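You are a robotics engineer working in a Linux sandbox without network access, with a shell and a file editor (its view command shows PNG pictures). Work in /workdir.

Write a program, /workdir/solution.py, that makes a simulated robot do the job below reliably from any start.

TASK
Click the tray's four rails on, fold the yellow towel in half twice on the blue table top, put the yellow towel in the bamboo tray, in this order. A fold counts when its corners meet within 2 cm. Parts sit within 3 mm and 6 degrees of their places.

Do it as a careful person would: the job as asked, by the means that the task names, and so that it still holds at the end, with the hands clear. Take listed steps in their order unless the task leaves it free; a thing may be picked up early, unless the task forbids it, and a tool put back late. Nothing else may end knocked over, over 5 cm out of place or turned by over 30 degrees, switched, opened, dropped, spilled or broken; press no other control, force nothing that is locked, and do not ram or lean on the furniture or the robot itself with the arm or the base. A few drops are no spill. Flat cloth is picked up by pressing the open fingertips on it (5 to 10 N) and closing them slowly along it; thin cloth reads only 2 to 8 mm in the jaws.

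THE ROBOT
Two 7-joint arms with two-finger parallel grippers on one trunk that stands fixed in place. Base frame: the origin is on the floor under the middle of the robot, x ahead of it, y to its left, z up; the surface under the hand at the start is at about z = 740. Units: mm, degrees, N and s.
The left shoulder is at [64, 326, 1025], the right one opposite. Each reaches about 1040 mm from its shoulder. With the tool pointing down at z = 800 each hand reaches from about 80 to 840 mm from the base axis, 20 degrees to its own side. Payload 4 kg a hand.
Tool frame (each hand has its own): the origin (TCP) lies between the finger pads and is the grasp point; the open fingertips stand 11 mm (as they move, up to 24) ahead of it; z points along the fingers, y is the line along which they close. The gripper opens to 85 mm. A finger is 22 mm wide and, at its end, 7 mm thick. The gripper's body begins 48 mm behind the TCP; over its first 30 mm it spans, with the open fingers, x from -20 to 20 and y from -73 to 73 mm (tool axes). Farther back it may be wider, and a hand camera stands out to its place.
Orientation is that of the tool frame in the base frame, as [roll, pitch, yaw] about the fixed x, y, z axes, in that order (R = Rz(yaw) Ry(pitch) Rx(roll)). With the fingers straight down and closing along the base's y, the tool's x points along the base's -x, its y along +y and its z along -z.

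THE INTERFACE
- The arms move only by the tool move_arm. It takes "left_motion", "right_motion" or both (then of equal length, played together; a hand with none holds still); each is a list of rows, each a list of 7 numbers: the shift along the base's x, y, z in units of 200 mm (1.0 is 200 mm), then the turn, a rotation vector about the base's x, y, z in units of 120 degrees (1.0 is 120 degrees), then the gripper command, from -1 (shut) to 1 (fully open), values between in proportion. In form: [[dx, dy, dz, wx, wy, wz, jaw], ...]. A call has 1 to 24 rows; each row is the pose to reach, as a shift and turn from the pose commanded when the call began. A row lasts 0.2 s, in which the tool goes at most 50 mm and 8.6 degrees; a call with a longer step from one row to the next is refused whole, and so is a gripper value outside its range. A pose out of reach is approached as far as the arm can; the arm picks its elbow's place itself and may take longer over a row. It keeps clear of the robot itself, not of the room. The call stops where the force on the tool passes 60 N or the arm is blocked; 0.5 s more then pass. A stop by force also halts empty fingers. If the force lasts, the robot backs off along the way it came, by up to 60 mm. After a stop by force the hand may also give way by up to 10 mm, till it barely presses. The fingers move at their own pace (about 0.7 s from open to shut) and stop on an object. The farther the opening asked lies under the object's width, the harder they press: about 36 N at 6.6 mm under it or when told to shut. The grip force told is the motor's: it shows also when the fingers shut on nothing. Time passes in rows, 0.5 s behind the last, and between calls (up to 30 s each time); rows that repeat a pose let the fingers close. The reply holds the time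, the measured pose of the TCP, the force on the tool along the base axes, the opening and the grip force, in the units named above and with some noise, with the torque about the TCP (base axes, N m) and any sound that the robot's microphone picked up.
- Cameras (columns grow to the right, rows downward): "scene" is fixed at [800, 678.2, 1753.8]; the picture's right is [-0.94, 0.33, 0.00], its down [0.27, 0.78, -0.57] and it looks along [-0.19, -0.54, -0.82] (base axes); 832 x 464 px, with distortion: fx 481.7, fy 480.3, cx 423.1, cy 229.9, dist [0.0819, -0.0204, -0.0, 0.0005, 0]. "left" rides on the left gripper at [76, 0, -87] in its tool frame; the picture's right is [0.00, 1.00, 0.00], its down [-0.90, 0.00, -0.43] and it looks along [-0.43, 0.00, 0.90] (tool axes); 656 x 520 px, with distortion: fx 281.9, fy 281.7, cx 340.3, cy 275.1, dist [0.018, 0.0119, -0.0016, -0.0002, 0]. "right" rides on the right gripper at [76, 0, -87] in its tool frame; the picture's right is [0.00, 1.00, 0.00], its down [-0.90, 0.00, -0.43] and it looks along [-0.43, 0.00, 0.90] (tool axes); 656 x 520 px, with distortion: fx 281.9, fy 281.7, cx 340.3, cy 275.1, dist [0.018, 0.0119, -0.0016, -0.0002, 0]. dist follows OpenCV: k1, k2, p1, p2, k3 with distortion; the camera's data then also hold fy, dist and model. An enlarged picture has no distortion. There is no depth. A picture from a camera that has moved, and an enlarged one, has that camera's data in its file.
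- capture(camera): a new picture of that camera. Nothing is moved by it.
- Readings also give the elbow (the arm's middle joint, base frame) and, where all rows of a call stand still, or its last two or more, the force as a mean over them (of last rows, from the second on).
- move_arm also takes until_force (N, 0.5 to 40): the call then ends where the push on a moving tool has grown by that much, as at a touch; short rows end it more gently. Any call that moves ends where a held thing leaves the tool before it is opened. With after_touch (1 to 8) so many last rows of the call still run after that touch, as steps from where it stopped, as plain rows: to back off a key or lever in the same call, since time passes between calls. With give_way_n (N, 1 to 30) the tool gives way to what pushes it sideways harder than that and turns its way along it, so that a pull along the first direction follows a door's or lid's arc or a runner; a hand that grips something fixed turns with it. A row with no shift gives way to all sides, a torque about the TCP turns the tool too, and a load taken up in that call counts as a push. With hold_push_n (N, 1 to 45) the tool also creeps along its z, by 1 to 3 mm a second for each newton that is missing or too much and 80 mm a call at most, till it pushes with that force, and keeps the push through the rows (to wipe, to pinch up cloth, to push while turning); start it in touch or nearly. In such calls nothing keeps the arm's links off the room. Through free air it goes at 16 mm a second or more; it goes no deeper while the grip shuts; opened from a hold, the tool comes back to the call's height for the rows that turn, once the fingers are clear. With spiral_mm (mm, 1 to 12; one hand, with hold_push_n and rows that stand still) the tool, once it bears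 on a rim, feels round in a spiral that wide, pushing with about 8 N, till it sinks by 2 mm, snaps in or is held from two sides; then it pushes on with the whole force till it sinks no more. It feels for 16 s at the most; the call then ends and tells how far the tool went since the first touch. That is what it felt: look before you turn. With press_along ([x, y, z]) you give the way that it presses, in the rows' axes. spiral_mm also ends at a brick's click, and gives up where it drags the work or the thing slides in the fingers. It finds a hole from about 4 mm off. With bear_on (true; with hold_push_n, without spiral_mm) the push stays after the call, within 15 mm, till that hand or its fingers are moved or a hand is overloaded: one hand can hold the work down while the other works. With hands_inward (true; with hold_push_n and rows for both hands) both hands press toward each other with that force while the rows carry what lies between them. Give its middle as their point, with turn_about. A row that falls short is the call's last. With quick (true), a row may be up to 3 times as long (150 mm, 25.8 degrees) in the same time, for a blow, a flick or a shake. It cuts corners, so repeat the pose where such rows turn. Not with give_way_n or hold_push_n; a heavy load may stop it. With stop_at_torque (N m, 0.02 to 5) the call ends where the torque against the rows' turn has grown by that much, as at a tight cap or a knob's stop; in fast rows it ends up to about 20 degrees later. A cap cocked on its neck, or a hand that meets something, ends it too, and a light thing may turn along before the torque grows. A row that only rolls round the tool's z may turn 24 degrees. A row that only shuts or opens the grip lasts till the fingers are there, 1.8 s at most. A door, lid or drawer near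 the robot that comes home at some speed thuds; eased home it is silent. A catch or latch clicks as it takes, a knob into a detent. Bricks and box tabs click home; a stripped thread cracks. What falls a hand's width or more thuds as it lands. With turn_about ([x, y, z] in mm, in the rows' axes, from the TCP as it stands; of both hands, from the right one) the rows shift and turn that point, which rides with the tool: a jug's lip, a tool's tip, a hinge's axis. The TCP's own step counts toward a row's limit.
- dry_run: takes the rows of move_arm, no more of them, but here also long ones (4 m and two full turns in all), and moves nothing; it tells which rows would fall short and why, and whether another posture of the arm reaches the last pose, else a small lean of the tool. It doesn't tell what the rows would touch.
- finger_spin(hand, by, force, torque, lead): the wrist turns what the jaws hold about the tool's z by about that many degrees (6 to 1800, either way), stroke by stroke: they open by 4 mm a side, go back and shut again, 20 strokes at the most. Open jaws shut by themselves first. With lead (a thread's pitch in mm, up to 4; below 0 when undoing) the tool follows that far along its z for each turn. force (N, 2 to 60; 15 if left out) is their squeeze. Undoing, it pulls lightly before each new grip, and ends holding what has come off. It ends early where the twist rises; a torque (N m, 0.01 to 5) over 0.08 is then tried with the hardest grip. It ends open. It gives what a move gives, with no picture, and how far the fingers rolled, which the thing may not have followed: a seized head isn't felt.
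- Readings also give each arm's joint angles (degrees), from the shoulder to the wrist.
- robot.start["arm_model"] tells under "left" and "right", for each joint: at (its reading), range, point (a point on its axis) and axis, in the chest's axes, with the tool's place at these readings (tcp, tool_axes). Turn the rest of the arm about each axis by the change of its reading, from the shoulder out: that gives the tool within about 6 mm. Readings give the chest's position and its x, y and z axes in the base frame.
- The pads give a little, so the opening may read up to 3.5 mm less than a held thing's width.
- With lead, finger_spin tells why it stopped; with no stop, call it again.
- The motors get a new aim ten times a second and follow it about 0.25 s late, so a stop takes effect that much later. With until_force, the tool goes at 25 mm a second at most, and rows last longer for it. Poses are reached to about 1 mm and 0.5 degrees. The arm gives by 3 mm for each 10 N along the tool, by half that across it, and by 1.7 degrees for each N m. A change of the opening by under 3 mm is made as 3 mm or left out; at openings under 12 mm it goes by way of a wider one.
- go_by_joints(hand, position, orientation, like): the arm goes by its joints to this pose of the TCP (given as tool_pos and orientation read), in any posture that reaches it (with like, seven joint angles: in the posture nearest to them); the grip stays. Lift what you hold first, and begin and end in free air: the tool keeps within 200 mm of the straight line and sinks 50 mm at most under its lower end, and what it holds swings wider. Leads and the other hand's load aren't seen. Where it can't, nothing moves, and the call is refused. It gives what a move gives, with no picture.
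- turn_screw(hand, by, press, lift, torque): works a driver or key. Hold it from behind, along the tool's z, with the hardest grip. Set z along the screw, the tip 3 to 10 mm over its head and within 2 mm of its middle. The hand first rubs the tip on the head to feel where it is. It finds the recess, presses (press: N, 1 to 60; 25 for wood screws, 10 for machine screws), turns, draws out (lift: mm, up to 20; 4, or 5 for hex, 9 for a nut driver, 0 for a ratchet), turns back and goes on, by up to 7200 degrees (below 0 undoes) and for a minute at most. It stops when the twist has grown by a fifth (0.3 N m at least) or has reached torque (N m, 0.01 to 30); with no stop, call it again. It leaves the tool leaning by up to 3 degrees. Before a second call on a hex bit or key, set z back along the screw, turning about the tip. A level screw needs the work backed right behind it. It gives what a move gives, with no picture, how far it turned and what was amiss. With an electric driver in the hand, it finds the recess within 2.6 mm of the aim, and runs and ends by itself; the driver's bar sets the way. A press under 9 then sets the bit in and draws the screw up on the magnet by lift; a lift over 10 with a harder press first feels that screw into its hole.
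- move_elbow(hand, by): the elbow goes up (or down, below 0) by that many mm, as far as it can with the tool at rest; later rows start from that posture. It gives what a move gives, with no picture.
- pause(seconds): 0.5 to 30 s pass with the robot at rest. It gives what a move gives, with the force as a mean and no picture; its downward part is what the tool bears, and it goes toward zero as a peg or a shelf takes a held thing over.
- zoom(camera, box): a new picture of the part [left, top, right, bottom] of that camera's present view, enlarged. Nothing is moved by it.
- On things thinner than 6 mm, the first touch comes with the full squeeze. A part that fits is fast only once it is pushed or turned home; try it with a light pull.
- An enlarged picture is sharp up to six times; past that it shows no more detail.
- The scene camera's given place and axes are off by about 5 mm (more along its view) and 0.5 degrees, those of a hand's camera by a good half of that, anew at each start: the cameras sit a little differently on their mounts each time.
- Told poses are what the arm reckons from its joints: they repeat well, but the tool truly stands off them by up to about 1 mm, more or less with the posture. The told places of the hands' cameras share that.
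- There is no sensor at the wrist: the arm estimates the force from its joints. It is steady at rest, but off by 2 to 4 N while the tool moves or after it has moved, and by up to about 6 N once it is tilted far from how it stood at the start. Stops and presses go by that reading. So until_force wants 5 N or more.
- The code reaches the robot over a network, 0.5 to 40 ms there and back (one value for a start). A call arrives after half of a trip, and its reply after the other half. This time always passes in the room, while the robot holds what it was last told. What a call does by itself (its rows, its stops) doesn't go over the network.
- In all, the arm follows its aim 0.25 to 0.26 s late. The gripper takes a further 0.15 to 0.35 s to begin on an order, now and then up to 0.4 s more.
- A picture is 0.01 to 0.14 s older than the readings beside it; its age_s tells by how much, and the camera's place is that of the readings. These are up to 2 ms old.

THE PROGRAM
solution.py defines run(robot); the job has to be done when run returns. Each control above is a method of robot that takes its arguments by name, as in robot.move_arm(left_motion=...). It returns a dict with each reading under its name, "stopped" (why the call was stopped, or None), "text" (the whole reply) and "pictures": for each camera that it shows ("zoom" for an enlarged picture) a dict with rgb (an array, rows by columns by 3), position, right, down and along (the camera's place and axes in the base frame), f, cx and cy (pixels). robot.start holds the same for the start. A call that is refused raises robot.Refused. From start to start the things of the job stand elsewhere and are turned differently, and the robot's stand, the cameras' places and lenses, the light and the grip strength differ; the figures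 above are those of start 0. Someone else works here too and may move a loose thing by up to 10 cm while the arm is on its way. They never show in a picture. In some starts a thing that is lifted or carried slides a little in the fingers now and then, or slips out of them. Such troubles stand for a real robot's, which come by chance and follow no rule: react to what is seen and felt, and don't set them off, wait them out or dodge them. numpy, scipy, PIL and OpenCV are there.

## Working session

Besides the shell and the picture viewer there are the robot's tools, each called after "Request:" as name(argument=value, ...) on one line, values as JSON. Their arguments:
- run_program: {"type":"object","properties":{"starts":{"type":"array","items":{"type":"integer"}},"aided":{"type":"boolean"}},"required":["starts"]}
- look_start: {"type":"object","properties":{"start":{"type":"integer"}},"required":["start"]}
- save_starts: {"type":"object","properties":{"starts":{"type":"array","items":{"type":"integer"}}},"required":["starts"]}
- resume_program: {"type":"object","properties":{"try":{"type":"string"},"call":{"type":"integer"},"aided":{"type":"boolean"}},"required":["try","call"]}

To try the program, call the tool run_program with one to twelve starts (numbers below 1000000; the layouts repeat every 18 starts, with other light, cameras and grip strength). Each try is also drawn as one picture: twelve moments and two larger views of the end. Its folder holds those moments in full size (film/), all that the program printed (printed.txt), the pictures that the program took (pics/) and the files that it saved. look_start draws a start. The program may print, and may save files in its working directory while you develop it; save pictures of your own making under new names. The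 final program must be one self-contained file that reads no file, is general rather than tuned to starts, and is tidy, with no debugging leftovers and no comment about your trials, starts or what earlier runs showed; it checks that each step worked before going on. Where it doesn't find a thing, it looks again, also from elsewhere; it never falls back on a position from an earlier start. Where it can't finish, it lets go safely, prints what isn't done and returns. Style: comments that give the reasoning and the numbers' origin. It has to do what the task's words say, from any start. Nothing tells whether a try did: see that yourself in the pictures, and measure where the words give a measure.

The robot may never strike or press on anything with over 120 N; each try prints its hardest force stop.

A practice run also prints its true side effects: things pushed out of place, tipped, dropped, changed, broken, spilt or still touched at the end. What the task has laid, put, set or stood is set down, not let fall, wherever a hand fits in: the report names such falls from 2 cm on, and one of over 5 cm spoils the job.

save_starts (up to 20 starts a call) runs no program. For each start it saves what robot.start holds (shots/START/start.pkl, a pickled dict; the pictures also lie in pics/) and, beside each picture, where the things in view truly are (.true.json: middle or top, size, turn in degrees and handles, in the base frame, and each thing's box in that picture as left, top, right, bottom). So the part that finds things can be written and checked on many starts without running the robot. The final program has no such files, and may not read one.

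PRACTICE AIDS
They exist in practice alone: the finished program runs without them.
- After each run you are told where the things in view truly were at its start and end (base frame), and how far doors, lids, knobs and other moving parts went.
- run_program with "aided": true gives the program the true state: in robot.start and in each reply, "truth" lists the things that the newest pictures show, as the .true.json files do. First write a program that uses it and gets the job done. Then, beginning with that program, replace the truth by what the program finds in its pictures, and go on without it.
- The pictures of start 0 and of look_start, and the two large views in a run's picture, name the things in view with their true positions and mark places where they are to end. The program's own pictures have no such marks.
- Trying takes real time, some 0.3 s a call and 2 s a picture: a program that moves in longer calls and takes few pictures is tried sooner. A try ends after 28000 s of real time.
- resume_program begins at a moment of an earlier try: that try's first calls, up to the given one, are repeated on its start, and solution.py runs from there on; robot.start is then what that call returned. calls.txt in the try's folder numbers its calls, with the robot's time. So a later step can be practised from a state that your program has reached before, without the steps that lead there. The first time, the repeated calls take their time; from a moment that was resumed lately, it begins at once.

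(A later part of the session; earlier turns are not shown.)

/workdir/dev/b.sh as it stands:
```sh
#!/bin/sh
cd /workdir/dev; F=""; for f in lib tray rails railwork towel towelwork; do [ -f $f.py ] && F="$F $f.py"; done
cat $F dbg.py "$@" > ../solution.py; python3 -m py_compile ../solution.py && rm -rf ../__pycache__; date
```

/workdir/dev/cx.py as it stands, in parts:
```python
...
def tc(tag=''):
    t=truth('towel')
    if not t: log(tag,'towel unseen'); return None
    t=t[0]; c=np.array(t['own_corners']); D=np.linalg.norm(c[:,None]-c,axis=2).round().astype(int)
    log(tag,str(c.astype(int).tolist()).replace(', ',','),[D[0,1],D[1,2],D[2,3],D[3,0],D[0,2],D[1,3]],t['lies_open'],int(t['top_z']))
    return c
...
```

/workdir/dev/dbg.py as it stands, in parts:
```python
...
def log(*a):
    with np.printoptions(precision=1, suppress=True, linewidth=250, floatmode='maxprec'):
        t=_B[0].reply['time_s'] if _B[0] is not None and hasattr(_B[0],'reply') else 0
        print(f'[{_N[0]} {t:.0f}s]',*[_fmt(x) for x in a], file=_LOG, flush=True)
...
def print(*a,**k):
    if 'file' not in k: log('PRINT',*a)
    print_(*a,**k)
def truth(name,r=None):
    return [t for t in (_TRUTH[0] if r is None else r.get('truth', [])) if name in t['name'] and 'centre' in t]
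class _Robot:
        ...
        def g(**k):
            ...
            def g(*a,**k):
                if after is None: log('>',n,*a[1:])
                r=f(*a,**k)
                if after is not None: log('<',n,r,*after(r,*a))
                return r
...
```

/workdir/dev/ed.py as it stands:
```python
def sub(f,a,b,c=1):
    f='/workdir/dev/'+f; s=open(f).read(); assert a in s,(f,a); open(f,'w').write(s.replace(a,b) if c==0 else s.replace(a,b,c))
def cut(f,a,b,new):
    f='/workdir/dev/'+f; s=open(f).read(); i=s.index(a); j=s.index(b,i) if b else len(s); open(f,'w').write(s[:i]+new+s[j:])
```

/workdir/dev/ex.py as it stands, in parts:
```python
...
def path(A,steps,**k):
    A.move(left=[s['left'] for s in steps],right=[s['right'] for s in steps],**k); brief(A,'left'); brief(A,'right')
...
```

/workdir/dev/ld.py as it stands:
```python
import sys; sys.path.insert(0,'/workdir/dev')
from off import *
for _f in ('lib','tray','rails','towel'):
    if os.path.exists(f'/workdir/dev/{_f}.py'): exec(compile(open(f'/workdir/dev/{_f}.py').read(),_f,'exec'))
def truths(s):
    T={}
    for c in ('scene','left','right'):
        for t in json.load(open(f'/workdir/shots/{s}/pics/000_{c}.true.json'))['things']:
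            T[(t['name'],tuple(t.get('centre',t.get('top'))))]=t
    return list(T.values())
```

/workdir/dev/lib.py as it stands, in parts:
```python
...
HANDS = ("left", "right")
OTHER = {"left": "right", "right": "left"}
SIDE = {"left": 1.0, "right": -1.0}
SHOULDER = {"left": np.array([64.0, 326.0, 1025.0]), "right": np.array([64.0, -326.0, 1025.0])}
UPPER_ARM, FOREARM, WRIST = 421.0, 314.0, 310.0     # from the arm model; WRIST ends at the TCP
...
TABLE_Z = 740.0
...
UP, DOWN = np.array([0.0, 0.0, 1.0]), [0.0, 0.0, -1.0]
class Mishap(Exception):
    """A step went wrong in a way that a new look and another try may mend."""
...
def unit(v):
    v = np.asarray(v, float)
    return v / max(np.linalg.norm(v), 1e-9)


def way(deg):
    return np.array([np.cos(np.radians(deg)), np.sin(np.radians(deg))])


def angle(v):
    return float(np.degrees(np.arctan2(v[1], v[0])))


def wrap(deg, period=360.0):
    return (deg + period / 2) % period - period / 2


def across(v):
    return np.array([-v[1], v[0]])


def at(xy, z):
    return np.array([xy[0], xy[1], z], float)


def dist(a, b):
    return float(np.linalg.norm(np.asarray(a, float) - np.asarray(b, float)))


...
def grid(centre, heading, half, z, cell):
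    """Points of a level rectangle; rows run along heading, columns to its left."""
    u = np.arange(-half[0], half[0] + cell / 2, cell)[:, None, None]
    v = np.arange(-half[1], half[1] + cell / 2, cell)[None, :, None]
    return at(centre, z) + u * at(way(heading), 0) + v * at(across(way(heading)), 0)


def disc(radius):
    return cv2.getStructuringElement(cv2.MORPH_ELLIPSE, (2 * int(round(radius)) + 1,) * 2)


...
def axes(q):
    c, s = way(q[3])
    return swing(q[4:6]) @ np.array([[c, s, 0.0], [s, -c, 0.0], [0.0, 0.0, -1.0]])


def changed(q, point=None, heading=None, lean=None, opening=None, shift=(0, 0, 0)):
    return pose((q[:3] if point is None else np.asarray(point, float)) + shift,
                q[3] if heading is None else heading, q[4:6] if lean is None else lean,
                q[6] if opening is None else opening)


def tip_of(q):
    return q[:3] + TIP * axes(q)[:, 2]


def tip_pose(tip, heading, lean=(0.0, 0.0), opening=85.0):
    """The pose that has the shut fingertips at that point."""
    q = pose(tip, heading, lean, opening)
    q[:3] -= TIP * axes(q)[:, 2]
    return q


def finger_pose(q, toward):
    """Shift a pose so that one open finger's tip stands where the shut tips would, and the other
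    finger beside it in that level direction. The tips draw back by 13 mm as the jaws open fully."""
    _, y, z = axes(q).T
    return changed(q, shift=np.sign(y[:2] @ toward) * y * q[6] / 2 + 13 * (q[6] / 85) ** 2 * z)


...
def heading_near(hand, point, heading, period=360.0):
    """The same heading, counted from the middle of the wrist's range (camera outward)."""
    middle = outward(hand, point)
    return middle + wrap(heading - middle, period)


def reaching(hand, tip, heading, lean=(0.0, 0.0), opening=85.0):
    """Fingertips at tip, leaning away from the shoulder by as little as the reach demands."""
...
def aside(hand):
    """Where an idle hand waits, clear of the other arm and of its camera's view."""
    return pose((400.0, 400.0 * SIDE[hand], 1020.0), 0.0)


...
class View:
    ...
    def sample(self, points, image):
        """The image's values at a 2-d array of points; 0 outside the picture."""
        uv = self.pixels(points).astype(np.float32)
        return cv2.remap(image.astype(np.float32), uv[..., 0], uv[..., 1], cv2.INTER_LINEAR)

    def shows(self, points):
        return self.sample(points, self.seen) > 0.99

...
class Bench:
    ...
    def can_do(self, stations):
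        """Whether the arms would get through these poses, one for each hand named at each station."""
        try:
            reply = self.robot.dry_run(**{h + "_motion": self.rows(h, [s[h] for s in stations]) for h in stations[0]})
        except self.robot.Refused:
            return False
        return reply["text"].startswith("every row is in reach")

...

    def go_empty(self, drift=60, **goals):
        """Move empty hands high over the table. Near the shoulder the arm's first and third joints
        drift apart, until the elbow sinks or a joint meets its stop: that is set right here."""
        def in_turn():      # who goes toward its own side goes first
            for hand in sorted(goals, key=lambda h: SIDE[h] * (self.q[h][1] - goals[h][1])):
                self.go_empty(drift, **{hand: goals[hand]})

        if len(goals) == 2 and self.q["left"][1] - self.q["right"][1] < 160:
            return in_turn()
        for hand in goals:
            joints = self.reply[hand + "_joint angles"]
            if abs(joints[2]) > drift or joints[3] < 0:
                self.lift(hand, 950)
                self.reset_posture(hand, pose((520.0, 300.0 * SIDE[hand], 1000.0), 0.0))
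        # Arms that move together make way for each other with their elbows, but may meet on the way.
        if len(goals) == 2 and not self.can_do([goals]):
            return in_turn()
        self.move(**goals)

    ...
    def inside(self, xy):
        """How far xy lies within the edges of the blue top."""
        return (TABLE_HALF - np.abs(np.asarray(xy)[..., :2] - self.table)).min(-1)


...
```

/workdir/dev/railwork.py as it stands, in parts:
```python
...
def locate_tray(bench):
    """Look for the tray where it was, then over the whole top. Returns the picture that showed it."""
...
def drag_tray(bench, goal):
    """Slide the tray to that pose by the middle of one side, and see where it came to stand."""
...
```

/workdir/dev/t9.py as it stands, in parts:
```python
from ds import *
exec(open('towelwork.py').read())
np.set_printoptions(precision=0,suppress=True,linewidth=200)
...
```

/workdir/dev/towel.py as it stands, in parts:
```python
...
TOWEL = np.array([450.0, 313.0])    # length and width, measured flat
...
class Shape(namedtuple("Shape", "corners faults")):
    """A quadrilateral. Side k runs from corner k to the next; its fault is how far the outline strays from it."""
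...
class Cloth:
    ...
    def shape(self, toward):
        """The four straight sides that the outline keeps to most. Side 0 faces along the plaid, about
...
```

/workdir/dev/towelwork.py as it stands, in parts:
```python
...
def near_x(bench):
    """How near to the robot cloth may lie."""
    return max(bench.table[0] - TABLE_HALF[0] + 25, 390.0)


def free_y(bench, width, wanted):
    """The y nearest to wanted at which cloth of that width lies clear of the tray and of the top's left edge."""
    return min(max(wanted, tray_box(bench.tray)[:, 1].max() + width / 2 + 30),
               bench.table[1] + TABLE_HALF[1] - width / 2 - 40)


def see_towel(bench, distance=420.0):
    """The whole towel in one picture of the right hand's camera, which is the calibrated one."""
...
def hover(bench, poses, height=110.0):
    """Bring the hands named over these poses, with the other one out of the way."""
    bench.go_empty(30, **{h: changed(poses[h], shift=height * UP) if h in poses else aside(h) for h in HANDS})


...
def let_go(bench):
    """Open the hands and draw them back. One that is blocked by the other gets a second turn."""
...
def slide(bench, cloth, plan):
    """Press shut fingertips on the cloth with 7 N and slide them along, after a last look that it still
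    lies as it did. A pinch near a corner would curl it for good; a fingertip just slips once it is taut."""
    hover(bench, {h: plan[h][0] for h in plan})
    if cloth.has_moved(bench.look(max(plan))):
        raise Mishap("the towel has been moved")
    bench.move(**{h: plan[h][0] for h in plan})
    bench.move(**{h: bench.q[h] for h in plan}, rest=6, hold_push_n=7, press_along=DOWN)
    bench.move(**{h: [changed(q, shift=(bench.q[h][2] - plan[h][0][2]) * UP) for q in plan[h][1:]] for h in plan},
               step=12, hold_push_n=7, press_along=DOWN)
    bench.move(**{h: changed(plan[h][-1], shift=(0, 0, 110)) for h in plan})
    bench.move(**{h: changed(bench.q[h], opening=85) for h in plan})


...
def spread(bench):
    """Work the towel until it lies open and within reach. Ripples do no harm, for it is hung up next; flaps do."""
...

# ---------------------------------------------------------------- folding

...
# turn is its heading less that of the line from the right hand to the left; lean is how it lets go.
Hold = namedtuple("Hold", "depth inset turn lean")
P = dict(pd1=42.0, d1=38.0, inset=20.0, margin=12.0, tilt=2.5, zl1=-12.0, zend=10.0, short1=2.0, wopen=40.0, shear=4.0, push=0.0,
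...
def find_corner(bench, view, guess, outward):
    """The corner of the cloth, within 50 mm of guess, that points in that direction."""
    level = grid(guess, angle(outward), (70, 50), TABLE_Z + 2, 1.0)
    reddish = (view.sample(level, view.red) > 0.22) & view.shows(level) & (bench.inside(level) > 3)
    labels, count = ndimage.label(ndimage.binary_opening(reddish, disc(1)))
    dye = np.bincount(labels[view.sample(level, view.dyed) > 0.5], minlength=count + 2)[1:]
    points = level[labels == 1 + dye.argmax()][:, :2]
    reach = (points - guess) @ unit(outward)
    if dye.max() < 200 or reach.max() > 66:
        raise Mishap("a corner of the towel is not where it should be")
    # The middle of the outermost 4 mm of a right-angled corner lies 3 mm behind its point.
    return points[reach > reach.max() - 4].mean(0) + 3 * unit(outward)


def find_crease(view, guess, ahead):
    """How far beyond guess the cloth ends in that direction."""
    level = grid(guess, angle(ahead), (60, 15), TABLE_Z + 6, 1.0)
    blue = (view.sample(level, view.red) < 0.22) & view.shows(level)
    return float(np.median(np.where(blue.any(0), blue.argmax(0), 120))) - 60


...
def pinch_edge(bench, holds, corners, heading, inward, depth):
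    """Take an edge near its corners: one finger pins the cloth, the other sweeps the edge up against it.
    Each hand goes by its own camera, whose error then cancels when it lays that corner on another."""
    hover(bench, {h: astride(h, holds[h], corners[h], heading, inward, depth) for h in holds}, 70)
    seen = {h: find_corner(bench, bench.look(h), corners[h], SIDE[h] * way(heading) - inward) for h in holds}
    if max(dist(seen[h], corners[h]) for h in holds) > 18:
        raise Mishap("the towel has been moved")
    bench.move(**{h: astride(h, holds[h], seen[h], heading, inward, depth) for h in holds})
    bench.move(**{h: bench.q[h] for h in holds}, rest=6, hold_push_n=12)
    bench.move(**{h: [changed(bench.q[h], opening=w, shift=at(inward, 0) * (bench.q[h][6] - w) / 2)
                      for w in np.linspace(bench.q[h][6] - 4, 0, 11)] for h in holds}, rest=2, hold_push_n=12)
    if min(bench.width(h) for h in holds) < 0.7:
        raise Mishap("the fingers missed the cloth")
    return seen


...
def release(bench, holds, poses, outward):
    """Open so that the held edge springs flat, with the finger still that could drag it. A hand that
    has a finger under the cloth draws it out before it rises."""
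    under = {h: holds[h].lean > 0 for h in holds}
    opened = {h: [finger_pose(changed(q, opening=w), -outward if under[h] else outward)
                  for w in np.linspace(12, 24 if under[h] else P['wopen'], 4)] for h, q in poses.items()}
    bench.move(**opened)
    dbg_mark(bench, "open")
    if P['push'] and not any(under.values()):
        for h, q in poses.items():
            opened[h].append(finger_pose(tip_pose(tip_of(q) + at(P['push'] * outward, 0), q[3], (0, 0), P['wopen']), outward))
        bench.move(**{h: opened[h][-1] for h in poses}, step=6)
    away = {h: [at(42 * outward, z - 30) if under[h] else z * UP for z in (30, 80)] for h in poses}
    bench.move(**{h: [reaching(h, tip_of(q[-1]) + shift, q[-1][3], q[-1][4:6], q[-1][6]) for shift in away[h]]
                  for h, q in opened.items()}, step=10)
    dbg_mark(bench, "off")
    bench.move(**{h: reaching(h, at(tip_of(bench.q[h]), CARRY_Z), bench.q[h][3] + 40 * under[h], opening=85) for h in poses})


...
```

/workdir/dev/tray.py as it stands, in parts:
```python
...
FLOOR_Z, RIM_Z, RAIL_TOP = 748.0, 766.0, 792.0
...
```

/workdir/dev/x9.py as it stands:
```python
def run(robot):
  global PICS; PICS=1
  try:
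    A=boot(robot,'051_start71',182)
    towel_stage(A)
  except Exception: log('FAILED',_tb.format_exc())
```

```bash
cd /workdir/dev; cp towelwork.py old/towelwork_tent.py; cat ed.py; python3 - <<'E'
exec(open('ed.py').read())
sub('lib.py','''        if len(goals) == 2 and self.q["left"][1] - self.q["right"][1] < 160:
            return in_turn()
''','''        self.part()
        if len(goals) == 2 and self.q["left"][1] - self.q["right"][1] < 160:
            return in_turn()
''')
sub('lib.py','''    def go_empty(self, drift=60, **goals):''','''    def part(self):
        """Of two hands that stand one behind the other, the nearer has its wrist under the other's
        elbow and can't rise. So it draws aside at the height it has."""
        if self.q["left"][1] - self.q["right"][1] < 160:
            for hand in sorted(HANDS, key=lambda h: self.q[h][0]):
                q, y = self.q[hand], np.clip(self.q[OTHER[hand]][1] + 250 * SIDE[hand], -300, 300)
                goal = {hand: reaching(hand, (tip_of(q)[0], y, tip_of(q)[2]), q[3], opening=q[6])}
                if SIDE[hand] * (y - q[1]) > 100 and self.can_do([goal]):
                    return self.move(**goal)

    def go_empty(self, drift=60, **goals):''')
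sub('towelwork.py','''    bench.move(**{h: changed(plan[h][-1], shift=(0, 0, 110)) for h in plan})
    bench.move(**{h: changed(bench.q[h], opening=85) for h in plan})
''','''    bench.move(**{h: changed(plan[h][-1], shift=80 * UP) for h in plan})
    bench.part()
    bench.move(**{h: changed(bench.q[h], opening=85) for h in plan})
''')
s=open('towelwork.py').read()
i=s.index('# ---------------------------------------------------------------- folding')
open('towelwork.py','w').write(s[:i].rstrip()+'\n')
E
cat > foldwork.py <<'E'


# ---------------------------------------------------------------- holding the towel by an edge

# How a hand holds an edge: its fingertips lie depth behind that edge and inset within the side edge.
# turn is its heading less that of the line from the right hand to the left; lean is how it lets go.
Hold = namedtuple("Hold", "depth inset turn lean")
PINCH = 42.0            # so much cloth buckles up between the jaws; less is too stiff
BITE, NIP = 26.0, 18.0  # a corner held flat: the fingertips' depth, and their inset
P = dict(short1=2.0, shear=6.0, z1=9.0, taut1=0.87, crease1=228.0, tries=3, tol=4.0, hem=555.0, hold_up=52.0,
         short2=13.0, taut2=0.9, H=65.0, sl=24.0, sz=18.0, sy=0.0, sturn=-180.0, lift=70.0)


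def find_corner(bench, view, guess, outward):
    """The corner of the cloth, within 50 mm of guess, that points in that direction."""
    level = grid(guess, angle(outward), (70, 50), TABLE_Z + 2, 1.0)
    reddish = (view.sample(level, view.red) > 0.22) & view.shows(level) & (bench.inside(level) > 3)
    labels, count = ndimage.label(ndimage.binary_opening(reddish, disc(1)))
    dye = np.bincount(labels[view.sample(level, view.dyed) > 0.5], minlength=count + 2)[1:]
    points = level[labels == 1 + dye.argmax()][:, :2]
    reach = (points - guess) @ unit(outward)
    if dye.max() < 200 or reach.max() > 66:
        raise Mishap("a corner of the towel is not where it should be")
    # The middle of the outermost 4 mm of a right-angled corner lies 3 mm behind its point.
    return points[reach > reach.max() - 4].mean(0) + 3 * unit(outward)


def find_crease(view, guess, ahead):
    """How far beyond guess the cloth ends in that direction."""
    level = grid(guess, angle(ahead), (60, 15), TABLE_Z + 6, 1.0)
    blue = (view.sample(level, view.red) < 0.22) & view.shows(level)
    return float(np.median(np.where(blue.any(0), blue.argmax(0), 120))) - 60


def pinch_edge(bench, holds, corners, heading, inward):
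    """One finger pins the cloth, the other stands just off its edge and sweeps that up against the first.
    The jaws lean a little, so that the outer finger surely reaches the top."""
    def astride(corners):
        tips = {h: corners[h] + PINCH * inward - SIDE[h] * holds[h].inset * way(heading) for h in holds}
        return {h: finger_pose(reaching(h, at(tips[h], TABLE_Z + 8), heading + holds[h].turn, 2.5 * inward, PINCH + 12), -inward)
                for h in holds}

    hover(bench, astride(corners), 70)
    seen = {h: find_corner(bench, bench.look(h), corners[h], SIDE[h] * way(heading) - inward) for h in holds}
    if max(dist(seen[h], corners[h]) for h in holds) > 25:
        raise Mishap("the towel has been moved")
    bench.move(**astride(seen))
    bench.move(**{h: bench.q[h] for h in holds}, rest=6, hold_push_n=12)
    bench.move(**{h: [changed(bench.q[h], opening=w, shift=at(inward, 0) * (bench.q[h][6] - w) / 2)
                      for w in np.linspace(bench.q[h][6] - 4, 0, 11)] for h in holds}, rest=2, hold_push_n=12)
    if min(bench.width(h) for h in holds) < 0.7:
        raise Mishap("the fingers missed the cloth")
    return seen


def scoop(bench, hand, corner, along, inward, layers):
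    """Go under the edge beside the other hand, which holds it up, run along it and take the corner flat
    between the pads. A pinch there would curl the corner and shift its layers. Returns where it lay."""
    def jaws(far, depth, opening, rise=0.0):
        # At 58 degrees the open knuckles just clear the top; the lower finger is 7 mm thick.
        tip = at(corner + far * along + depth * inward, TABLE_Z + 7 + rise)
        return finger_pose(tip_pose(tip, heading_near(hand, corner, angle(-along)), 58 * inward, opening), inward)

    entry = (tip_of(bench.q[OTHER[hand]])[:2] - corner) @ along - 90
    bench.move(**{hand: [jaws(entry, -30, 70, 150), jaws(entry, -15, 70)]})
    if entry > 115:     # from farther off the corner is not in the picture
        bench.move(**{hand: [jaws(far, BITE + 6, 70) for far in (entry, 100)]}, step=10)
    seen = find_corner(bench, bench.look(hand), corner, -along - inward)
    dbg_seen(bench, corner, seen)
    if entry <= 115:
        bench.move(**{hand: jaws(entry, BITE + 6, 70)}, step=8)
    corner = seen if layers == 1 else corner + along * ((seen - corner) @ along)
    bench.move(**{hand: jaws(NIP, BITE, 50)}, step=8)
    bench.move(**{hand: [jaws(NIP, BITE, w) for w in (40, 30, 22, 14, 6, 0)]}, rest=2)
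    dbg_mark(bench, "scooped", 0)
    if bench.width(hand) < 0.7 * layers:
        raise Mishap("the fingers did not get the corner")
    return corner


def take_side(bench, corner, crease, inward, hold, layers):
    """Take a side of the folded towel: the left hand pinches it near the crease, where the layers can't
    shift, and lifts it; the right hand scoops the loose corners."""
    along = unit(crease - corner)
    crease = pinch_edge(bench, {"left": hold}, {"left": crease - 8 * along}, angle(along), inward)["left"]
    carry(bench, [{"left": changed(bench.q["left"], shift=at(-8 * along, P['lift']))}], 12)
    return {"left": crease, "right": scoop(bench, "right", corner, along, inward, layers) - 8 * along}


def holding(holds, corners, heading, ahead, place, share=1.0):
    """The hands in the upright planes that run ahead from these corners. place(hand) tells how far and
    how high; share is the part of its last lean that a hand has by then."""
    station = {}
    for hand, hold in holds.items():
        far, high = place(hand)
        spot = corners[hand] - SIDE[hand] * hold.inset * way(heading) + far * ahead
        station[hand] = reaching(hand, at(spot, TABLE_Z + high), heading + hold.turn, share * hold.lean * ahead, 0)
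    return station


def ends(middle, heading, width):
    return {h: middle + SIDE[h] * way(heading) * width / 2 for h in HANDS}


def hang_up(bench, holds, corners, heading, inward, goal, turn, height, least=0.35):
    """Peel the cloth off the top by its held edge, and swing it round until that edge stands so high
    over the goal with that heading. The hands keep their distance."""
    sense = np.sign(inward @ across(way(heading)))
    start, width = (corners["left"] + corners["right"]) / 2, dist(*corners.values())
    stations = []
    for done, rise in ((0.0, 0.12), (0.3, 0.4), (0.6, 0.7), (0.85, 1.0), (1.0, 1.0)):
        turned = heading + done * (turn - heading)
        middle = start + done * (goal - start) + inward * (35 + 0.35 * height * rise) * (1 - done)
        stations.append(holding(holds, ends(middle, turned, width), turned, sense * across(way(turned)),
                                lambda h: (0.0, rise * (height - holds[h].depth)), 1 - (1 - least) * (0.15 + 0.85 * done)))
    carry(bench, stations, 20)
    return ends(goal, turn, width)


def release(bench, holds, poses, outward):
    """Open so that the held edge springs flat, with the finger still that could drag it. A hand that
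    has a finger under the cloth draws it out before it rises."""
    under = {h: holds[h].lean > 0 for h in holds}
    opened = {h: [finger_pose(changed(poses[h], opening=w), -outward if under[h] else outward)
                  for w in np.linspace(12, 24 if under[h] else 44, 4)] for h in holds}
    bench.move(**opened)
    dbg_mark(bench, "open")
    away = {h: [-(30 + 20 * (holds[h].lean > 45)) * axes(poses[h])[:, 2] * [1, 1, holds[h].lean < 45] + z * UP if under[h]
                else (z + 30) * UP for z in (0, 50)] for h in holds}
    bench.move(**{h: [reaching(h, tip_of(q[-1]) + shift, q[-1][3], q[-1][4:6], q[-1][6]) for shift in away[h]]
                  for h, q in opened.items()}, step=10)
    dbg_mark(bench, "off")


# ---------------------------------------------------------------- folding

class Fold:
    """Lay the lower part of the hanging cloth ahead from about these corners, and the upper part back
    on it. Turning an edge over would leave the held part tucked under; this way it keeps its face up."""

    def __init__(self, bench, holds, corners, heading, length, overhang=0.0):
        self.bench, self.holds, self.corners, self.heading = bench, holds, corners, heading
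        self.ahead = across(way(heading)) * (1 if heading < 80 else -1)
        self.crease = (length - overhang) / 2 - 3       # the bend itself takes 6 mm
        self.top = {h: self.crease + overhang - holds[h].depth for h in HANDS}      # from there to the fingertips

    def go(self, place, share, step=15):
        station = holding(self.holds, self.corners, self.heading, self.ahead, lambda h: place(h, self.top[h]), share)
        carry(self.bench, [station], step)
        return station

    def touch_down(self, brush):
        """The lower edge meets the top at a flat angle, so that it trails instead of stubbing."""
        self.go(lambda h, top: (40 - brush, self.crease + top + 8), 0.35)
        self.go(lambda h, top: (80, self.crease + top - 19), 0.35)

    def lay_lower(self, overshoot=45):
        self.go(lambda h, top: (self.crease + overshoot, top), 0.3)
        self.go(lambda h, top: (self.crease + 5, top - 2), 0.3)

    def find_corners(self, shear=0.0):
        """Each hand goes by its own camera, whose error cancels between taking a corner and laying it."""
        side = way(self.heading)
        self.corners = {h: find_corner(self.bench, self.bench.look(h), self.corners[h], SIDE[h] * side - self.ahead) + shear * side
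                        for h in HANDS}
        dbg_corners(self.bench, self.corners)

    def lay_upper(self, taut):
        """The crease rolls back while the upper part is drawn taut, and stays once that lies on the lower."""
        self.go(lambda h, top: (self.crease, 0) + taut[h] * top * way(128), 0.6, 12)
        self.go(lambda h, top: (self.crease - 0.73 * top, 0.3 * top), 0.9, 12)

    def lower_lengths(self):
        inset = {h: -SIDE[h] * 35 * way(self.heading) for h in HANDS}
        return {h: self.crease + find_crease(self.bench.look(h), self.corners[h] + self.crease * self.ahead + inset[h], self.ahead)
                for h in HANDS}

    def set_down(self, short, high):
        return self.go(lambda h, top: (self.crease - top + short[h], high[h]), 1.0, 12)


def take_hem(bench, shape):
    """Leave the hands with the corners of a hem flat between their pads. Both can scoop only from the
    robot's side, so the hem is first pinched well within its corners and laid down facing the robot."""
    far, near = shape.side(1)
    heading = angle(far - near)
    inward = -across(way(heading))
    holds = {h: Hold(38.0, 60.0, 0.0, -12.0) for h in HANDS}
    corners = pinch_edge(bench, holds, {"left": far, "right": near}, heading, inward)
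    # Any nearer, the wrists would come too close to the shoulders; the right hand's camera has to clear the tray.
    middle, ahead, left = np.array([P['hem'], free_y(bench, TOWEL[1] + 130, 0)]), way(0), way(90)
    corners = hang_up(bench, holds, corners, heading, inward, middle + 20 * ahead, 90, TOWEL[0] + 30)
    fold = Fold(bench, holds, {h: corners[h] + 40 * ahead for h in HANDS}, 90, TOWEL[0], 60)
    fold.touch_down(40)
    fold.lay_lower(20)
    fold.lay_upper({h: 0.87 for h in HANDS})
    down = fold.set_down({h: 0 for h in HANDS}, {h: 8 for h in HANDS})
    bench.towel = middle + 120 * ahead
    corners = {h: corners[h] - 20 * ahead for h in HANDS}

    release(bench, {"right": holds["right"]}, down, -ahead)
    carry(bench, [{"left": changed(down["left"], lean=(0, 0), shift=at(-8 * left, 65))}], 12)
    corners["right"] = scoop(bench, "right", corners["right"], left, ahead, 1)
    carry(bench, [{"left": down["left"]}], 12)
    release(bench, {"left": holds["left"]}, down, -ahead)
    carry(bench, [{"right": tip_pose(at(corners["right"] + (NIP + 5) * left + 8 * ahead, TABLE_Z + P['hold_up']), -90, opening=0)}], 12)
    corners["left"] = scoop(bench, "left", corners["right"] + TOWEL[1] * left, -left, ahead, 1)
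    return ends((corners["left"] + corners["right"]) / 2, 90, TOWEL[1] - 2)


def first_fold(bench, corners):
    """Fold the towel that is held by these corners, and leave it with both hems toward the robot."""
    holds = {"left": Hold(BITE, NIP, 0.0, 0.0), "right": Hold(BITE, NIP, -180.0, 0.0)}
    # The right hand needs 160 mm beside the tray for the second fold.
    middle, ahead = np.array([near_x(bench) + 35, free_y(bench, TOWEL[1] + 130, 60) + 65]), way(0)
    corners = hang_up(bench, holds, corners, 90, ahead, middle - 40 * ahead, 90, TOWEL[0] + 30)
    fold = Fold(bench, holds, {h: corners[h] + 40 * ahead for h in HANDS}, 90, TOWEL[0])
    fold.touch_down(40)
    taut = {h: P['taut1'] for h in HANDS}
    for attempt in range(P['tries']):
        if attempt:
            fold.go(lambda h, top: (fold.crease - 0.45 * top, 0.7 * top), 1.0)
        fold.lay_lower(45 - 25 * bool(attempt))
        fold.find_corners(P['shear'])
        fold.lay_upper(taut)
        errors = {h: length - P['crease1'] for h, length in fold.lower_lengths().items()}
        dbg_trial(bench, list(taut.values()), list(errors.values()))
        if max(map(abs, errors.values())) <= P['tol']:
            break
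        taut = {h: np.clip(taut[h] + errors[h] / 110, 0.72, 1.0) for h in HANDS}
    release(bench, holds, fold.set_down({h: P['short1'] for h in HANDS}, {h: P['z1'] for h in HANDS}), -ahead)
    bench.towel = middle + ahead * TOWEL[0] / 4


def second_fold(bench, shape):
    """Take the right side, and leave the towel with its corners away from the robot."""
    corner, crease = shape.side(3)
    heading, turn = angle(crease - corner), P['H']
    inward, ahead = across(way(heading)), across(way(turn))
    holds = {"left": Hold(36.0, 26.0, 0.0, -5.0), "right": Hold(BITE, NIP + 8, -180.0, 58.0)}
    corners = take_side(bench, corner, crease, inward, holds["left"], 2)
    middle = np.array([near_x(bench) + 185, free_y(bench, 480, 30)])
    corners = hang_up(bench, holds, corners, heading, inward, middle - 90 * ahead, turn, TOWEL[1] + 30)
    fold = Fold(bench, holds, {h: corners[h] + 90 * ahead for h in HANDS}, turn, TOWEL[1])
    fold.touch_down(90)
    fold.lay_lower()
    fold.find_corners()
    fold.lay_upper({h: P['taut2'] for h in HANDS})
    dbg_trial(bench, P['taut2'], list(fold.lower_lengths().values()))
    release(bench, holds, fold.set_down({"left": 0, "right": P['short2']}, {"left": 10, "right": 14}), -ahead)
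    bench.towel = middle + ahead * TOWEL[1] / 4


def stow(bench, shape):
    """Carry the twice folded towel by its hems into the tray, which stands crosswise, and trail it in."""
    crease, corner = shape.side(3)
    heading, turn = angle(crease - corner), 180 + wrap(bench.tray[2] - 90, 180)
    inward, ahead, length = -across(way(heading)), -across(way(turn)), TOWEL[0] / 2
    holds = {"left": Hold(36.0, 20.0, P['sturn'], -18.0), "right": Hold(BITE, NIP + 8, -180.0, P['sl'])}
    corners = take_side(bench, corner, crease, inward, holds["left"], 4)
    hems = bench.tray[:2] + (P['sy'] - length / 2) * ahead
    # The right hand's corner is 8 mm out, for the scoop; that is taken off to centre the towel.
    hems = hems - 0 * way(turn)
    corners = hang_up(bench, holds, corners, heading, inward, hems + length * ahead, turn, length + 80, 1.3)
    corners = {h: corners[h] - length * ahead for h in HANDS}
    floor = FLOOR_Z - TABLE_Z
    for far, high in ((1.0, 1.05), (0.75, 0.88), (0.3, 0.42), (0.0, 0.0)):
        down = holding(holds, corners, turn, ahead, lambda h: (holds[h].depth + far * (length - holds[h].depth),
                                                               floor + P['sz'] * (1 - far) + high * (length - holds[h].depth)))
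        carry(bench, [down], 12)
    release(bench, holds, down, -ahead)
    bench.towel = bench.tray[:2]
E
sed -i 's/railwork towel towelwork/railwork towel towelwork foldwork/' b.sh offl.py
cat > x5.py <<'E'
def TC(A):
    A.robot.capture(camera='scene'); t=truth('towel')
    return np.array(t[0]['own_corners']) if t else np.zeros((4,3))
def show(A,tag):
    c=TC(A); D=np.linalg.norm(c[:,None]-c,axis=2).round().astype(int); t=truth('towel')
    log(tag,str((c-[0,0,740]).round().astype(int).tolist()).replace(', ',','),[D[0,1],D[1,2],D[2,3],D[3,0],D[0,2],D[1,3]],'w',A.width('left'),A.width('right'),'tips',str([(tip_of(A.q[h])-[0,0,740]).round().astype(int).tolist() for h in HANDS]).replace(', ',','),'top',t and int(t[0]['top_z']-740)); return c
def dbg_corners(A,C): log('   corners',list(C.values()))
def dbg_seen(A,g,s): log('   guess',g,'seen',s); show(A,'  under')
def dbg_mark(A,t,pics=1):
    if VERB[0] or t!='open': show(A,'  '+t)
    if PICS and pics:
        for h in HANDS: A.robot.capture(camera=h)
PICS=0
def dbg_trial(A,p,L): log('TRIAL',p,'crease',L); show(A,'  at C')
_carry=carry
def carry(b,st,step=18.):
    _carry(b,st,step)
    if VERB[0] and (len(st)>1 or VERB[0]>1): show(b,'  carried')
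VERB=[1]
_pe=pinch_edge
def pinch_edge(b,*a):
    r=_pe(b,*a); show(b,'  pinched'); log('   corners',list(r.values())); return r
def park(A):
    if A.tray_home is None: A.tray_home=A.tray.copy()
    drag_tray(A,np.array([near_x(A)+100,-330,A.tray[2]+wrap(90-A.tray[2],180)]))
def st1(A,S):
    c=take_hem(A,S); log('HEM',list(c.values())); first_fold(A,c)
def st2(A):
    C=see_towel(A,360); S=C.shape(0); log('FOLD1',S.lengths,S.faults,S.skew)
    second_fold(A,S)
def st3(A):
    C=see_towel(A,300); S=C.shape(P['H']); log('FOLD2',S.lengths,S.faults,S.skew,S.corners)
    locate_tray(A); park(A); C=see_towel(A,300)
    VERB[0]=2; stow(A,Shape(np.roll(C.shape(P['H']).corners,1,0),0)); VERB[0]=1
    C=see_towel(A,300); S=C.shape(0); log('STOWED',S.lengths,S.faults,S.corners.mean(0),A.tray)
def towel_stage(A):
    park(A)
    while 1:
        C,S=spread(A); log('SPREAD',S.lengths,S.faults,S.skew)
        try: st1(A,S); st2(A); st3(A); return
        except Mishap as e:
            log('MISHAP',_tb.format_exc()[-430:].replace('\n',' '))
            if A.reply['time_s']>P.get('until',0): raise
            let_go(A)
E
cat > offl.py <<'E'
# offline walk through the fold routines with a fake robot: reach and wrist roll
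import re,sys
src=''.join(open(f'/workdir/dev/{f}.py').read() for f in 'lib tray rails railwork towel towelwork foldwork'.split()); exec(src)
def arm(hand,q):
    z=axes(q)[:,2]; w=q[:3]-WRIST*z; line=w-SHOULDER[hand]; span=np.linalg.norm(line); line/=span
    a=np.arccos(np.clip((span**2+FOREARM**2-UPPER_ARM**2)/(2*span*FOREARM),-1,1)); f=line*np.cos(a)-unit(UP-line[2]*line)*np.sin(a)
    x0=unit(f-(f@z)*z); x=axes(q)[:,0]
    return w,w-FOREARM*f,span,np.degrees(np.arccos(f@z)),np.degrees(np.arctan2(np.cross(x,x0)@z,x@x0))
class Fake(Bench):
    def __init__(s,table,tray): s.table=np.array(table,float); s.tray=np.array(tray,float); s.q={h:aside(h) for h in HANDS}
    def width(s,h): return max(4.5,s.q[h][6])
    def look(s,h): return None
    def go_empty(s,drift=0,**g): s.move(**g)
    def move(s,step=0,rest=0,**g):
        P_={h:np.atleast_2d(g[h]) for h in HANDS if h in g}; n=len(next(iter(P_.values())))
        for i in (range(n) if n<4 or len(P_)==2 and P_['left'][0][6]==0 else [n-1]):
            for h in P_: s.q[h]=P_[h][i]
            A={h:arm(h,s.q[h]) for h in HANDS}
            pts={h:np.vstack([np.linspace(A[h][1],A[h][0],12),np.linspace(A[h][0],s.q[h][:3]-100*axes(s.q[h])[:,2],12)]) for h in HANDS}
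            if 'hold_push_n' not in g: print('|'.join('%4d %4d %3d h%4d l%3d %3d sp%3d b%3d r%4d'%(*(tip_of(s.q[h])-[0,0,740]),s.q[h][3],*s.q[h][4:6],*A[h][2:]) if h in P_ else ' '*43 for h in HANDS),'gap %d'%np.linalg.norm(pts['left'][:,None]-pts['right'],axis=2).min())
def find_corner(b,v,g,o): return g
def dbg_corners(*a): pass
def find_crease(*a): return 6
dbg_trial=dbg_mark=dbg_seen=dbg_corners
R=lambda x0,x1,y0,y1:Shape(np.array([[x1,y0],[x1,y1],[x0,y1],[x0,y0]],float),np.zeros(4))
if __name__=='__main__':
    B=Fake((571,-65),(490,-330,90)); print('HEM'); c=take_hem(B,R(390,703,-150,300)); print('F1'); first_fold(B,c); m=B.towel
    print('F2'); second_fold(B,R(m[0]-112,m[0]+112,m[1]-156,m[1]+156)); m=B.towel
    print('ST'); S=R(-112,112,-78,78); S=Shape(m+S.corners@np.array([way(P['H']),way(P['H']+90)]),S.faults); print(S.corners); stow(B,Shape(np.roll(S.corners,1,0),0))
E
python3 offl.py
```

```text
def sub(f,a,b,c=1):
    f='/workdir/dev/'+f; s=open(f).read(); assert a in s,(f,a); open(f,'w').write(s.replace(a,b) if c==0 else s.replace(a,b,c))
def cut(f,a,b,new):
    f='/workdir/dev/'+f; s=open(f).read(); i=s.index(a); j=s.index(b,i) if b else len(s); open(f,'w').write(s[:i]+new+s[j:])
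HEM
 643  284  71 h   0 l  0  -2 sp591 b 58 r   1| 450  284  72 h   0 l  1   0 sp733 b 95 r -58 gap 104
 643  284   1 h   0 l  0  -2 sp581 b 50 r   0| 450  284   2 h   0 l  1   0 sp725 b 83 r -58 gap 128
 643  244  53 h   0 l  0  10 sp604 b 61 r  20| 450  244  53 h   0 l  0  10 sp645 b 56 r -48 gap 109
 641  203 176 h  27 l -4   7 sp661 b 85 r  43| 469  116 176 h  27 l -4   7 sp624 b 71 r -13 gap 133
 620  179 309 h  54 l -3   3 sp698 b104 r  69| 506   23 309 h  54 l -5   4 sp677 b 97 r  18 gap 180
 593  169 442 h  76 l  8  -2 sp698 b104 r  92| 548  -18 442 h  76 l  6   8 sp706 b104 r  45 gap 216
 575  168 442 h  90 l  7  -3 sp690 b103 r 106| 575  -25 442 h  90 l  9   8 sp710 b103 r  60 gap 218
 615  168 414 h  90 l  5  -2 sp708 b106 r 105| 615  -25 414 h  90 l 11   8 sp708 b 97 r  61 gap 217
 695  168 387 h  90 l 13  -4 sp711 b 96 r 103| 695  -25 387 h  90 l 19  11 sp705 b 84 r  65 gap 226
 827  168 214 h  90 l 19  -4 sp705 b 70 r 101| 827  -25 214 h  90 l 24  11 sp707 b 63 r  69 gap 226
 812  168 212 h  90 l 17  -4 sp702 b 71 r 101| 812  -25 212 h  90 l 22  10 sp705 b 65 r  69 gap 224
 692  168 146 h  90 l -5   0 sp704 b 91 r 103| 692  -25 146 h  90 l  1   4 sp704 b 83 r  66 gap 203
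 650  168  64 h  90 l-10   0 sp676 b 82 r 103| 650  -25  64 h  90 l -7   1 sp701 b 84 r  65 gap 197
 593  168   8 h  90 l-12   0 sp620 b 68 r 103| 593  -25   8 h  90 l-12   0 sp671 b 77 r  65 gap 193
                                           | 570  -25   9 h  90 l-12   0 sp652 b 73 r  64 gap 194
                                           | 570  -25  39 h  90 l-12   0 sp655 b 76 r  64 gap 195
                                           | 570  -25  89 h  90 l-12   0 sp663 b 82 r  63 gap 196
 597  160  72 h  90 l  0   0 sp572 b 56 r 107|                                            gap 185
                                           | 551   70 182 h -90 l 58   0 sp451 b 48 r 133 gap 176
                                           | 566   70  32 h -90 l 58   0 sp458 b 50 r 110 gap 191
                                           | 613   70  32 h -90 l 58   0 sp482 b 48 r 114 gap 161
                                           | 613   14  32 h -90 l 58   0 sp438 b 49 r 104 gap 197
                                           | 598  -67  25 h -90 l 58   0 sp369 b 56 r  91 gap 271
                                           | 581  -67   7 h -90 l 58   0 sp363 b 59 r  87 gap 285
 593  168   8 h  90 l-12   0 sp620 b 68 r 103|                                            gap 280
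 570  168   9 h  90 l-12   0 sp599 b 64 r 103|                                            gap 270
 570  168  39 h  90 l-12   0 sp602 b 68 r 103|                                            gap 278
 570  168  89 h  90 l-12   0 sp611 b 74 r 104|                                            gap 297
                                           | 563  -62  52 h -90 l  0   0 sp573 b 54 r-117 gap 232
 551   27 182 h  89 l 58   0 sp368 b 46 r-119|                                            gap 147
 566   27  32 h  89 l 58   0 sp377 b 55 r -93|                                            gap 157
 613   27  32 h  89 l 58   0 sp406 b 52 r -98|                                            gap 131
 613  127  32 h  89 l 58   0 sp340 b 60 r -87|                                            gap 212
 598  210  25 h  89 l 58   0 sp288 b 71 r -83|                                            gap 293
 581  210   7 h  89 l 58   0 sp279 b 77 r -80|                                            gap 276
F1
 610  209  54 h  90 l  0   0 sp568 b 53 r 102| 610  -66  54 h -90 l  0   0 sp613 b 60 r-115 gap 275
 575  228 181 h  90 l  0   0 sp569 b 67 r 100| 575  -46 181 h -90 l  0   0 sp626 b 74 r-118 gap 275
 514  248 317 h  90 l  0   0 sp585 b 84 r  99| 514  -27 317 h -90 l  0   0 sp653 b 92 r-123 gap 275
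 440  264 454 h  90 l  0   0 sp631 b106 r  99| 440  -10 454 h -90 l  4   3 sp677 b105 r-129 gap 283
 385  274 454 h  90 l  0   0 sp598 b105 r  99| 385   -1 454 h -90 l  2   2 sp663 b105 r-135 gap 281
 425  274 426 h  90 l  0   0 sp598 b100 r  98| 425    0 426 h -90 l  1   1 sp670 b104 r-131 gap 277
 505  274 399 h  90 l  0   0 sp630 b 98 r  96| 505   -1 399 h -90 l  1   1 sp698 b106 r-126 gap 277
 692  274 196 h  90 l  0   0 sp676 b 84 r  94| 692   -1 196 h -90 l  7   3 sp703 b 82 r-117 gap 283
 652  274 194 h  90 l  0   0 sp638 b 77 r  95| 652   -1 194 h -90 l  1   0 sp703 b 88 r-118 gap 277
 542  280 134 h  90 l  0   0 sp514 b 55 r  95| 542    4 134 h -90 l  0   0 sp609 b 67 r-124 gap 275
 503  280  58 h  90 l  0   0 sp455 b 40 r  95| 503    4  58 h -90 l  0   0 sp560 b 53 r-126 gap 275
 453  280   9 h  90 l  0   0 sp395 b 26 r  96| 453    4   9 h -90 l  0   0 sp514 b 41 r-130 gap 275
 431  280   5 h  90 l  0   0 sp373 b 23 r  97| 431    4   5 h -90 l  0   0 sp497 b 38 r-132 gap 275
 431  280  35 h  90 l  0   0 sp379 b 28 r  97| 431    4  35 h -90 l  0   0 sp501 b 42 r-132 gap 275
 431  280  85 h  90 l  0   0 sp393 b 37 r  97| 431    4  85 h -90 l  0   0 sp512 b 50 r-132 gap 275
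F2
 615   -4  71 h   0 l  0   2 sp661 b 71 r  32| 400 -400 256 h   0 l  0   0 sp459 b 68 r  12 gap 437
 615   -4   1 h   0 l  0   2 sp652 b 63 r  33|                                            gap 440
 607   22  71 h   0 l  0   2 sp640 b 67 r  31|                                            gap 457
                                           | 517  -23 182 h 180 l  0  58 sp459 b 63 r-131 gap 169
                                           | 517   -8  32 h 180 l  0  58 sp461 b 58 r-111 gap 186
                                           | 517   38  32 h 180 l  0  58 sp466 b 56 r-112 gap 157
                                           | 443   23  25 h 180 l  0  58 sp393 b 57 r -97 gap 217
                                           | 443    6   7 h 180 l  0  58 sp395 b 57 r -94 gap 235
 615   29  36 h   0 l  0  -4 sp619 b 57 r  23| 443   29  38 h-180 l  0  52 sp392 b 50 r-104 gap 208
 648   88 122 h  19 l  1  -3 sp640 b 68 r  39| 486   31 126 h-160 l-14  40 sp525 b 61 r-145 gap 197
 672  125 214 h  39 l  1  -2 sp680 b 84 r  56| 538   16 221 h-141 l-20  25 sp659 b 91 r-156 gap 187
 686  135 307 h  55 l  5  -2 sp710 b 96 r  72| 588   -6 317 h-124 l-10  20 sp704 b101 r-148 gap 200
 692  129 307 h  65 l  7  -2 sp708 b 94 r  82| 620  -25 317 h-115 l -4  16 sp710 b100 r-137 gap 201
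 656  146 279 h  65 l  1   0 sp691 b 93 r  81| 583   -9 289 h-115 l -9  13 sp702 b101 r-140 gap 193
 538  201 252 h  65 l  1   0 sp567 b 73 r  79| 466   45 262 h-115 l-18   8 sp667 b 97 r-148 gap 178
 431  251 117 h  65 l  1   0 sp402 b 42 r  75| 358   95 127 h-115 l-15   7 sp564 b 66 r-151 gap 176
 467  234 115 h  65 l  1   0 sp437 b 44 r  77| 395   79 125 h-115 l-15   7 sp578 b 68 r-148 gap 176
 531  205  83 h  65 l  2  -1 sp483 b 43 r  78| 463   47  90 h-115 l-31  14 sp647 b 87 r-135 gap 191
 549  196  35 h  65 l  4  -1 sp484 b 36 r  78| 483   37  38 h-115 l-47  22 sp706 b106 r-134 gap 211
 578  183  10 h  65 l  4  -2 sp508 b 35 r  78| 503   28  14 h-115 l-46  29 sp705 b103 r-127 gap 220
 598  173   8 h  65 l  4  -2 sp530 b 38 r  79| 495   31  23 h-115 l-46  29 sp698 b102 r-126 gap 205
 598  173  38 h  65 l  4  -2 sp534 b 42 r  79| 530    9  23 h-115 l-43  31 sp707 b103 r-125 gap 238
 598  173  88 h  65 l  4  -2 sp544 b 49 r  79| 530    9  73 h-115 l-43  31 sp704 b105 r-127 gap 238
ST
[[622.10666837 191.61212671]
 [480.72265359 257.54057555]
 [386.05616296  54.52763125]
 [527.44017774 -11.40081758]]
 417   56  71 h -25 l  1   2 sp463 b 43 r  16| 400 -400 256 h   0 l  0   0 sp459 b 68 r  12 gap 443
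 417   56   1 h -25 l  1   2 sp450 b 33 r  17|                                            gap 445
 436   77  71 h -25 l  1   2 sp465 b 43 r  13|                                            gap 465
                                           | 498   -2 182 h -25 l 24  52 sp330 b 47 r  66 gap 169
                                           | 504   11  32 h -25 l 24  52 sp339 b 59 r  92 gap 186
                                           | 524   53  32 h -25 l 24  52 sp370 b 56 r  87 gap 157
                                           | 529   35  25 h -25 l 24  52 sp370 b 56 r  88 gap 176
                                           | 522   19   7 h -25 l 24  52 sp364 b 59 r  92 gap 197
 431   86  32 h -25 l -7 -17 sp441 b 39 r -30| 531   39  33 h -25 l 10  22 sp474 b 20 r -14 gap 143
 439   14 107 h -17 l -6 -19 sp476 b 46 r -10| 544  -18 111 h -17 l  8  25 sp480 b 34 r  -7 gap 147
 441  -73 188 h -10 l -3 -21 sp531 b 54 r  11| 549  -92 195 h -10 l  4  28 sp506 b 52 r   0 gap 152
 437 -159 268 h  -3 l -1 -22 sp598 b 63 r  32| 546 -166 279 h  -3 l  1  30 sp550 b 72 r   7 gap 155
 432 -217 269 h   0 l  0 -23 sp623 b 63 r  42| 542 -217 278 h   0 l  0  31 sp557 b 78 r  16 gap 158
 432 -217 206 h   0 l  0 -18 sp621 b 61 r  45| 542 -217 216 h   0 l  0  24 sp534 b 68 r  13 gap 141
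 432 -264 178 h   0 l  0 -18 sp646 b 61 r  48| 542 -267 187 h   0 l  0  24 sp526 b 66 r  20 gap 142
 432 -349  99 h   0 l  0 -18 sp693 b 63 r  53| 542 -356 104 h   0 l  0  24 sp521 b 60 r  34 gap 145
 432 -406  26 h   0 l  1 -21 sp708 b 57 r  55| 542 -416  26 h   0 l  0  24 sp530 b 56 r  42 gap 155
 431 -428  30 h   0 l  1 -21 sp727 b 65 r  57| 542 -405  29 h   0 l  0  24 sp526 b 55 r  41 gap 135
 431 -428  60 h   0 l  3 -25 sp708 b 55 r  55| 542 -417  57 h   0 l  0  24 sp534 b 59 r  40 gap 149
 431 -428 110 h   0 l  4 -26 sp704 b 55 r  56| 542 -417 107 h   0 l  0  24 sp544 b 65 r  37 gap 152
```

```bash
cd /workdir/dev; python3 - <<'E'
exec(open('ed.py').read())
f='foldwork.py'
sub(f,'hem=555.0','hem=568.0')
sub(f,'"right": scoop(bench, "right", corner, along, inward, layers) - 8 * along}','"right": scoop(bench, "right", corner, along, inward, layers)}')
sub(f,'''    def find_corners(self, shear=0.0):''','''    def find_corners(self, shear):''')
sub(f,'+ shear * side\n','+ shear[h] * side\n')
sub(f,"fold.find_corners(P['shear'])","fold.find_corners({h: P['shear'] for h in HANDS})")
sub(f,"fold.find_corners()","fold.find_corners({'left': 0.0, 'right': P['in2']})")
sub(f,"short2=13.0,","short2=13.0, in2=6.0,")
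sub(f,'Hold(BITE, NIP + 8, -180.0, 58.0)','Hold(BITE, NIP, -180.0, 58.0)')
sub(f,'Hold(BITE, NIP + 8, -180.0, P','Hold(BITE, NIP, -180.0, P')
cut(f,"    # The right hand's corner is 8 mm out","    corners = hang_up(bench, holds, corners, heading, inward, hems","")
sub(f,'''    crease, corner = shape.side(3)
    heading, turn = angle(crease - corner), 180''','''    crease, corner = shape.side(2)
    heading, turn = angle(crease - corner), 180''')
sub('x5.py',"stow(A,Shape(np.roll(C.shape(P['H']).corners,1,0),0))","stow(A,C.shape(P['H']))")
sub('offl.py',"stow(B,Shape(np.roll(S.corners,1,0),0))","stow(B,S)")
E
python3 offl.py | tail -8; python3 - <<'E'
import sys; sys.path.insert(0,'/workdir/dev')
from ld import *
for s in range(18):
    T=truths(s); t=[x for x in T if 'towel' in x['name']]; y=[x for x in T if 'bamboo' in x['name'] and 'centre' in x]; b=[x for x in T if 'blue' in x['name']]
    print(s,t and (np.round(t[0]['centre'][:2]),t[0].get('size')),y and (np.round(y[0]['centre'][:2]),y[0]['yaw']),b and b[0].get('centre',b[0].get('top')))
E
./b.sh cx.py x5.py x9.py
```

```text
 436 -217 269 h   0 l  0 -23 sp625 b 63 r  42| 546 -217 278 h   0 l  0  31 sp560 b 78 r  15 gap 158
 436 -217 206 h   0 l  0 -18 sp624 b 61 r  44| 546 -217 216 h   0 l  0  24 sp537 b 68 r  13 gap 141
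 436 -264 178 h   0 l  0 -18 sp648 b 62 r  48| 546 -267 187 h   0 l  0  24 sp530 b 66 r  20 gap 142
 436 -349  99 h   0 l  0 -18 sp695 b 64 r  53| 546 -356 104 h   0 l  0  24 sp524 b 61 r  33 gap 145
 436 -406  26 h   0 l  1 -21 sp710 b 57 r  55| 546 -416  26 h   0 l  0  24 sp534 b 56 r  42 gap 155
 435 -428  30 h   0 l  1 -21 sp729 b 67 r  57| 546 -405  29 h   0 l  0  24 sp530 b 56 r  41 gap 135
 435 -428  60 h   0 l  3 -25 sp710 b 55 r  55| 546 -417  57 h   0 l  0  24 sp538 b 60 r  40 gap 149
 435 -428 110 h   0 l  4 -26 sp706 b 56 r  55| 546 -417 107 h   0 l  0  24 sp547 b 66 r  37 gap 152
0 (array([619.,  59.]), None) (array([ 610., -247.]), 133.0) [670.0, 35.0, 740.0]
1 (array([569.,   9.]), None) (array([ 571., -422.]), -16.0) [621.0, -15.0, 740.0]
2 (array([657., -98.]), None) (array([ 657., -403.]), -31.0) []
3 (array([569., -91.]), None) (array([ 583., -395.]), -64.0) [621.0, -115.0, 740.0]
4 (array([583., -52.]), None) (array([ 512., -312.]), 3.0) []
5 (array([532., -32.]), None) (array([ 506., -350.]), 103.0) [571.0, -65.0, 740.0]
6 (array([569.,   9.]), None) (array([ 626., -293.]), -28.0) [620.0, -15.0, 740.0]
7 (array([619., -41.]), None) (array([ 660., -311.]), 83.0) [670.0, -65.0, 740.0]
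8 (array([569., -91.]), None) (array([ 572., -396.]), -126.0) [621.0, -115.0, 740.0]
9 (array([519., -41.]), None) (array([ 503., -351.]), 10.0) [571.0, -65.0, 740.0]
10 (array([517.,   4.]), None) (array([ 428., -419.]), 112.0) []
11 (array([ 561., -128.]), None) (array([ 520., -415.]), -2.0) [571.0, -165.0, 740.0]
12 (array([ 626., -103.]), None) (array([ 557., -399.]), 103.0) [621.0, -115.0, 740.0]
13 (array([519., -41.]), None) (array([ 532., -330.]), -119.0) [571.0, -65.0, 740.0]
14 (array([669.,  73.]), None) (array([ 529., -338.]), 18.0) [671.0, 35.0, 740.0]
15 (array([469.,   9.]), None) (array([ 524., -246.]), 92.0) [521.0, -15.0, 740.0]
16 (array([729., -12.]), None) (array([ 559., -289.]), -170.0) [721.0, -15.0, 740.0]
17 (array([519., -41.]), None) (array([ 598., -316.]), 92.0) [571.0, -65.0, 740.0]
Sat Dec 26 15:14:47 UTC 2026
```

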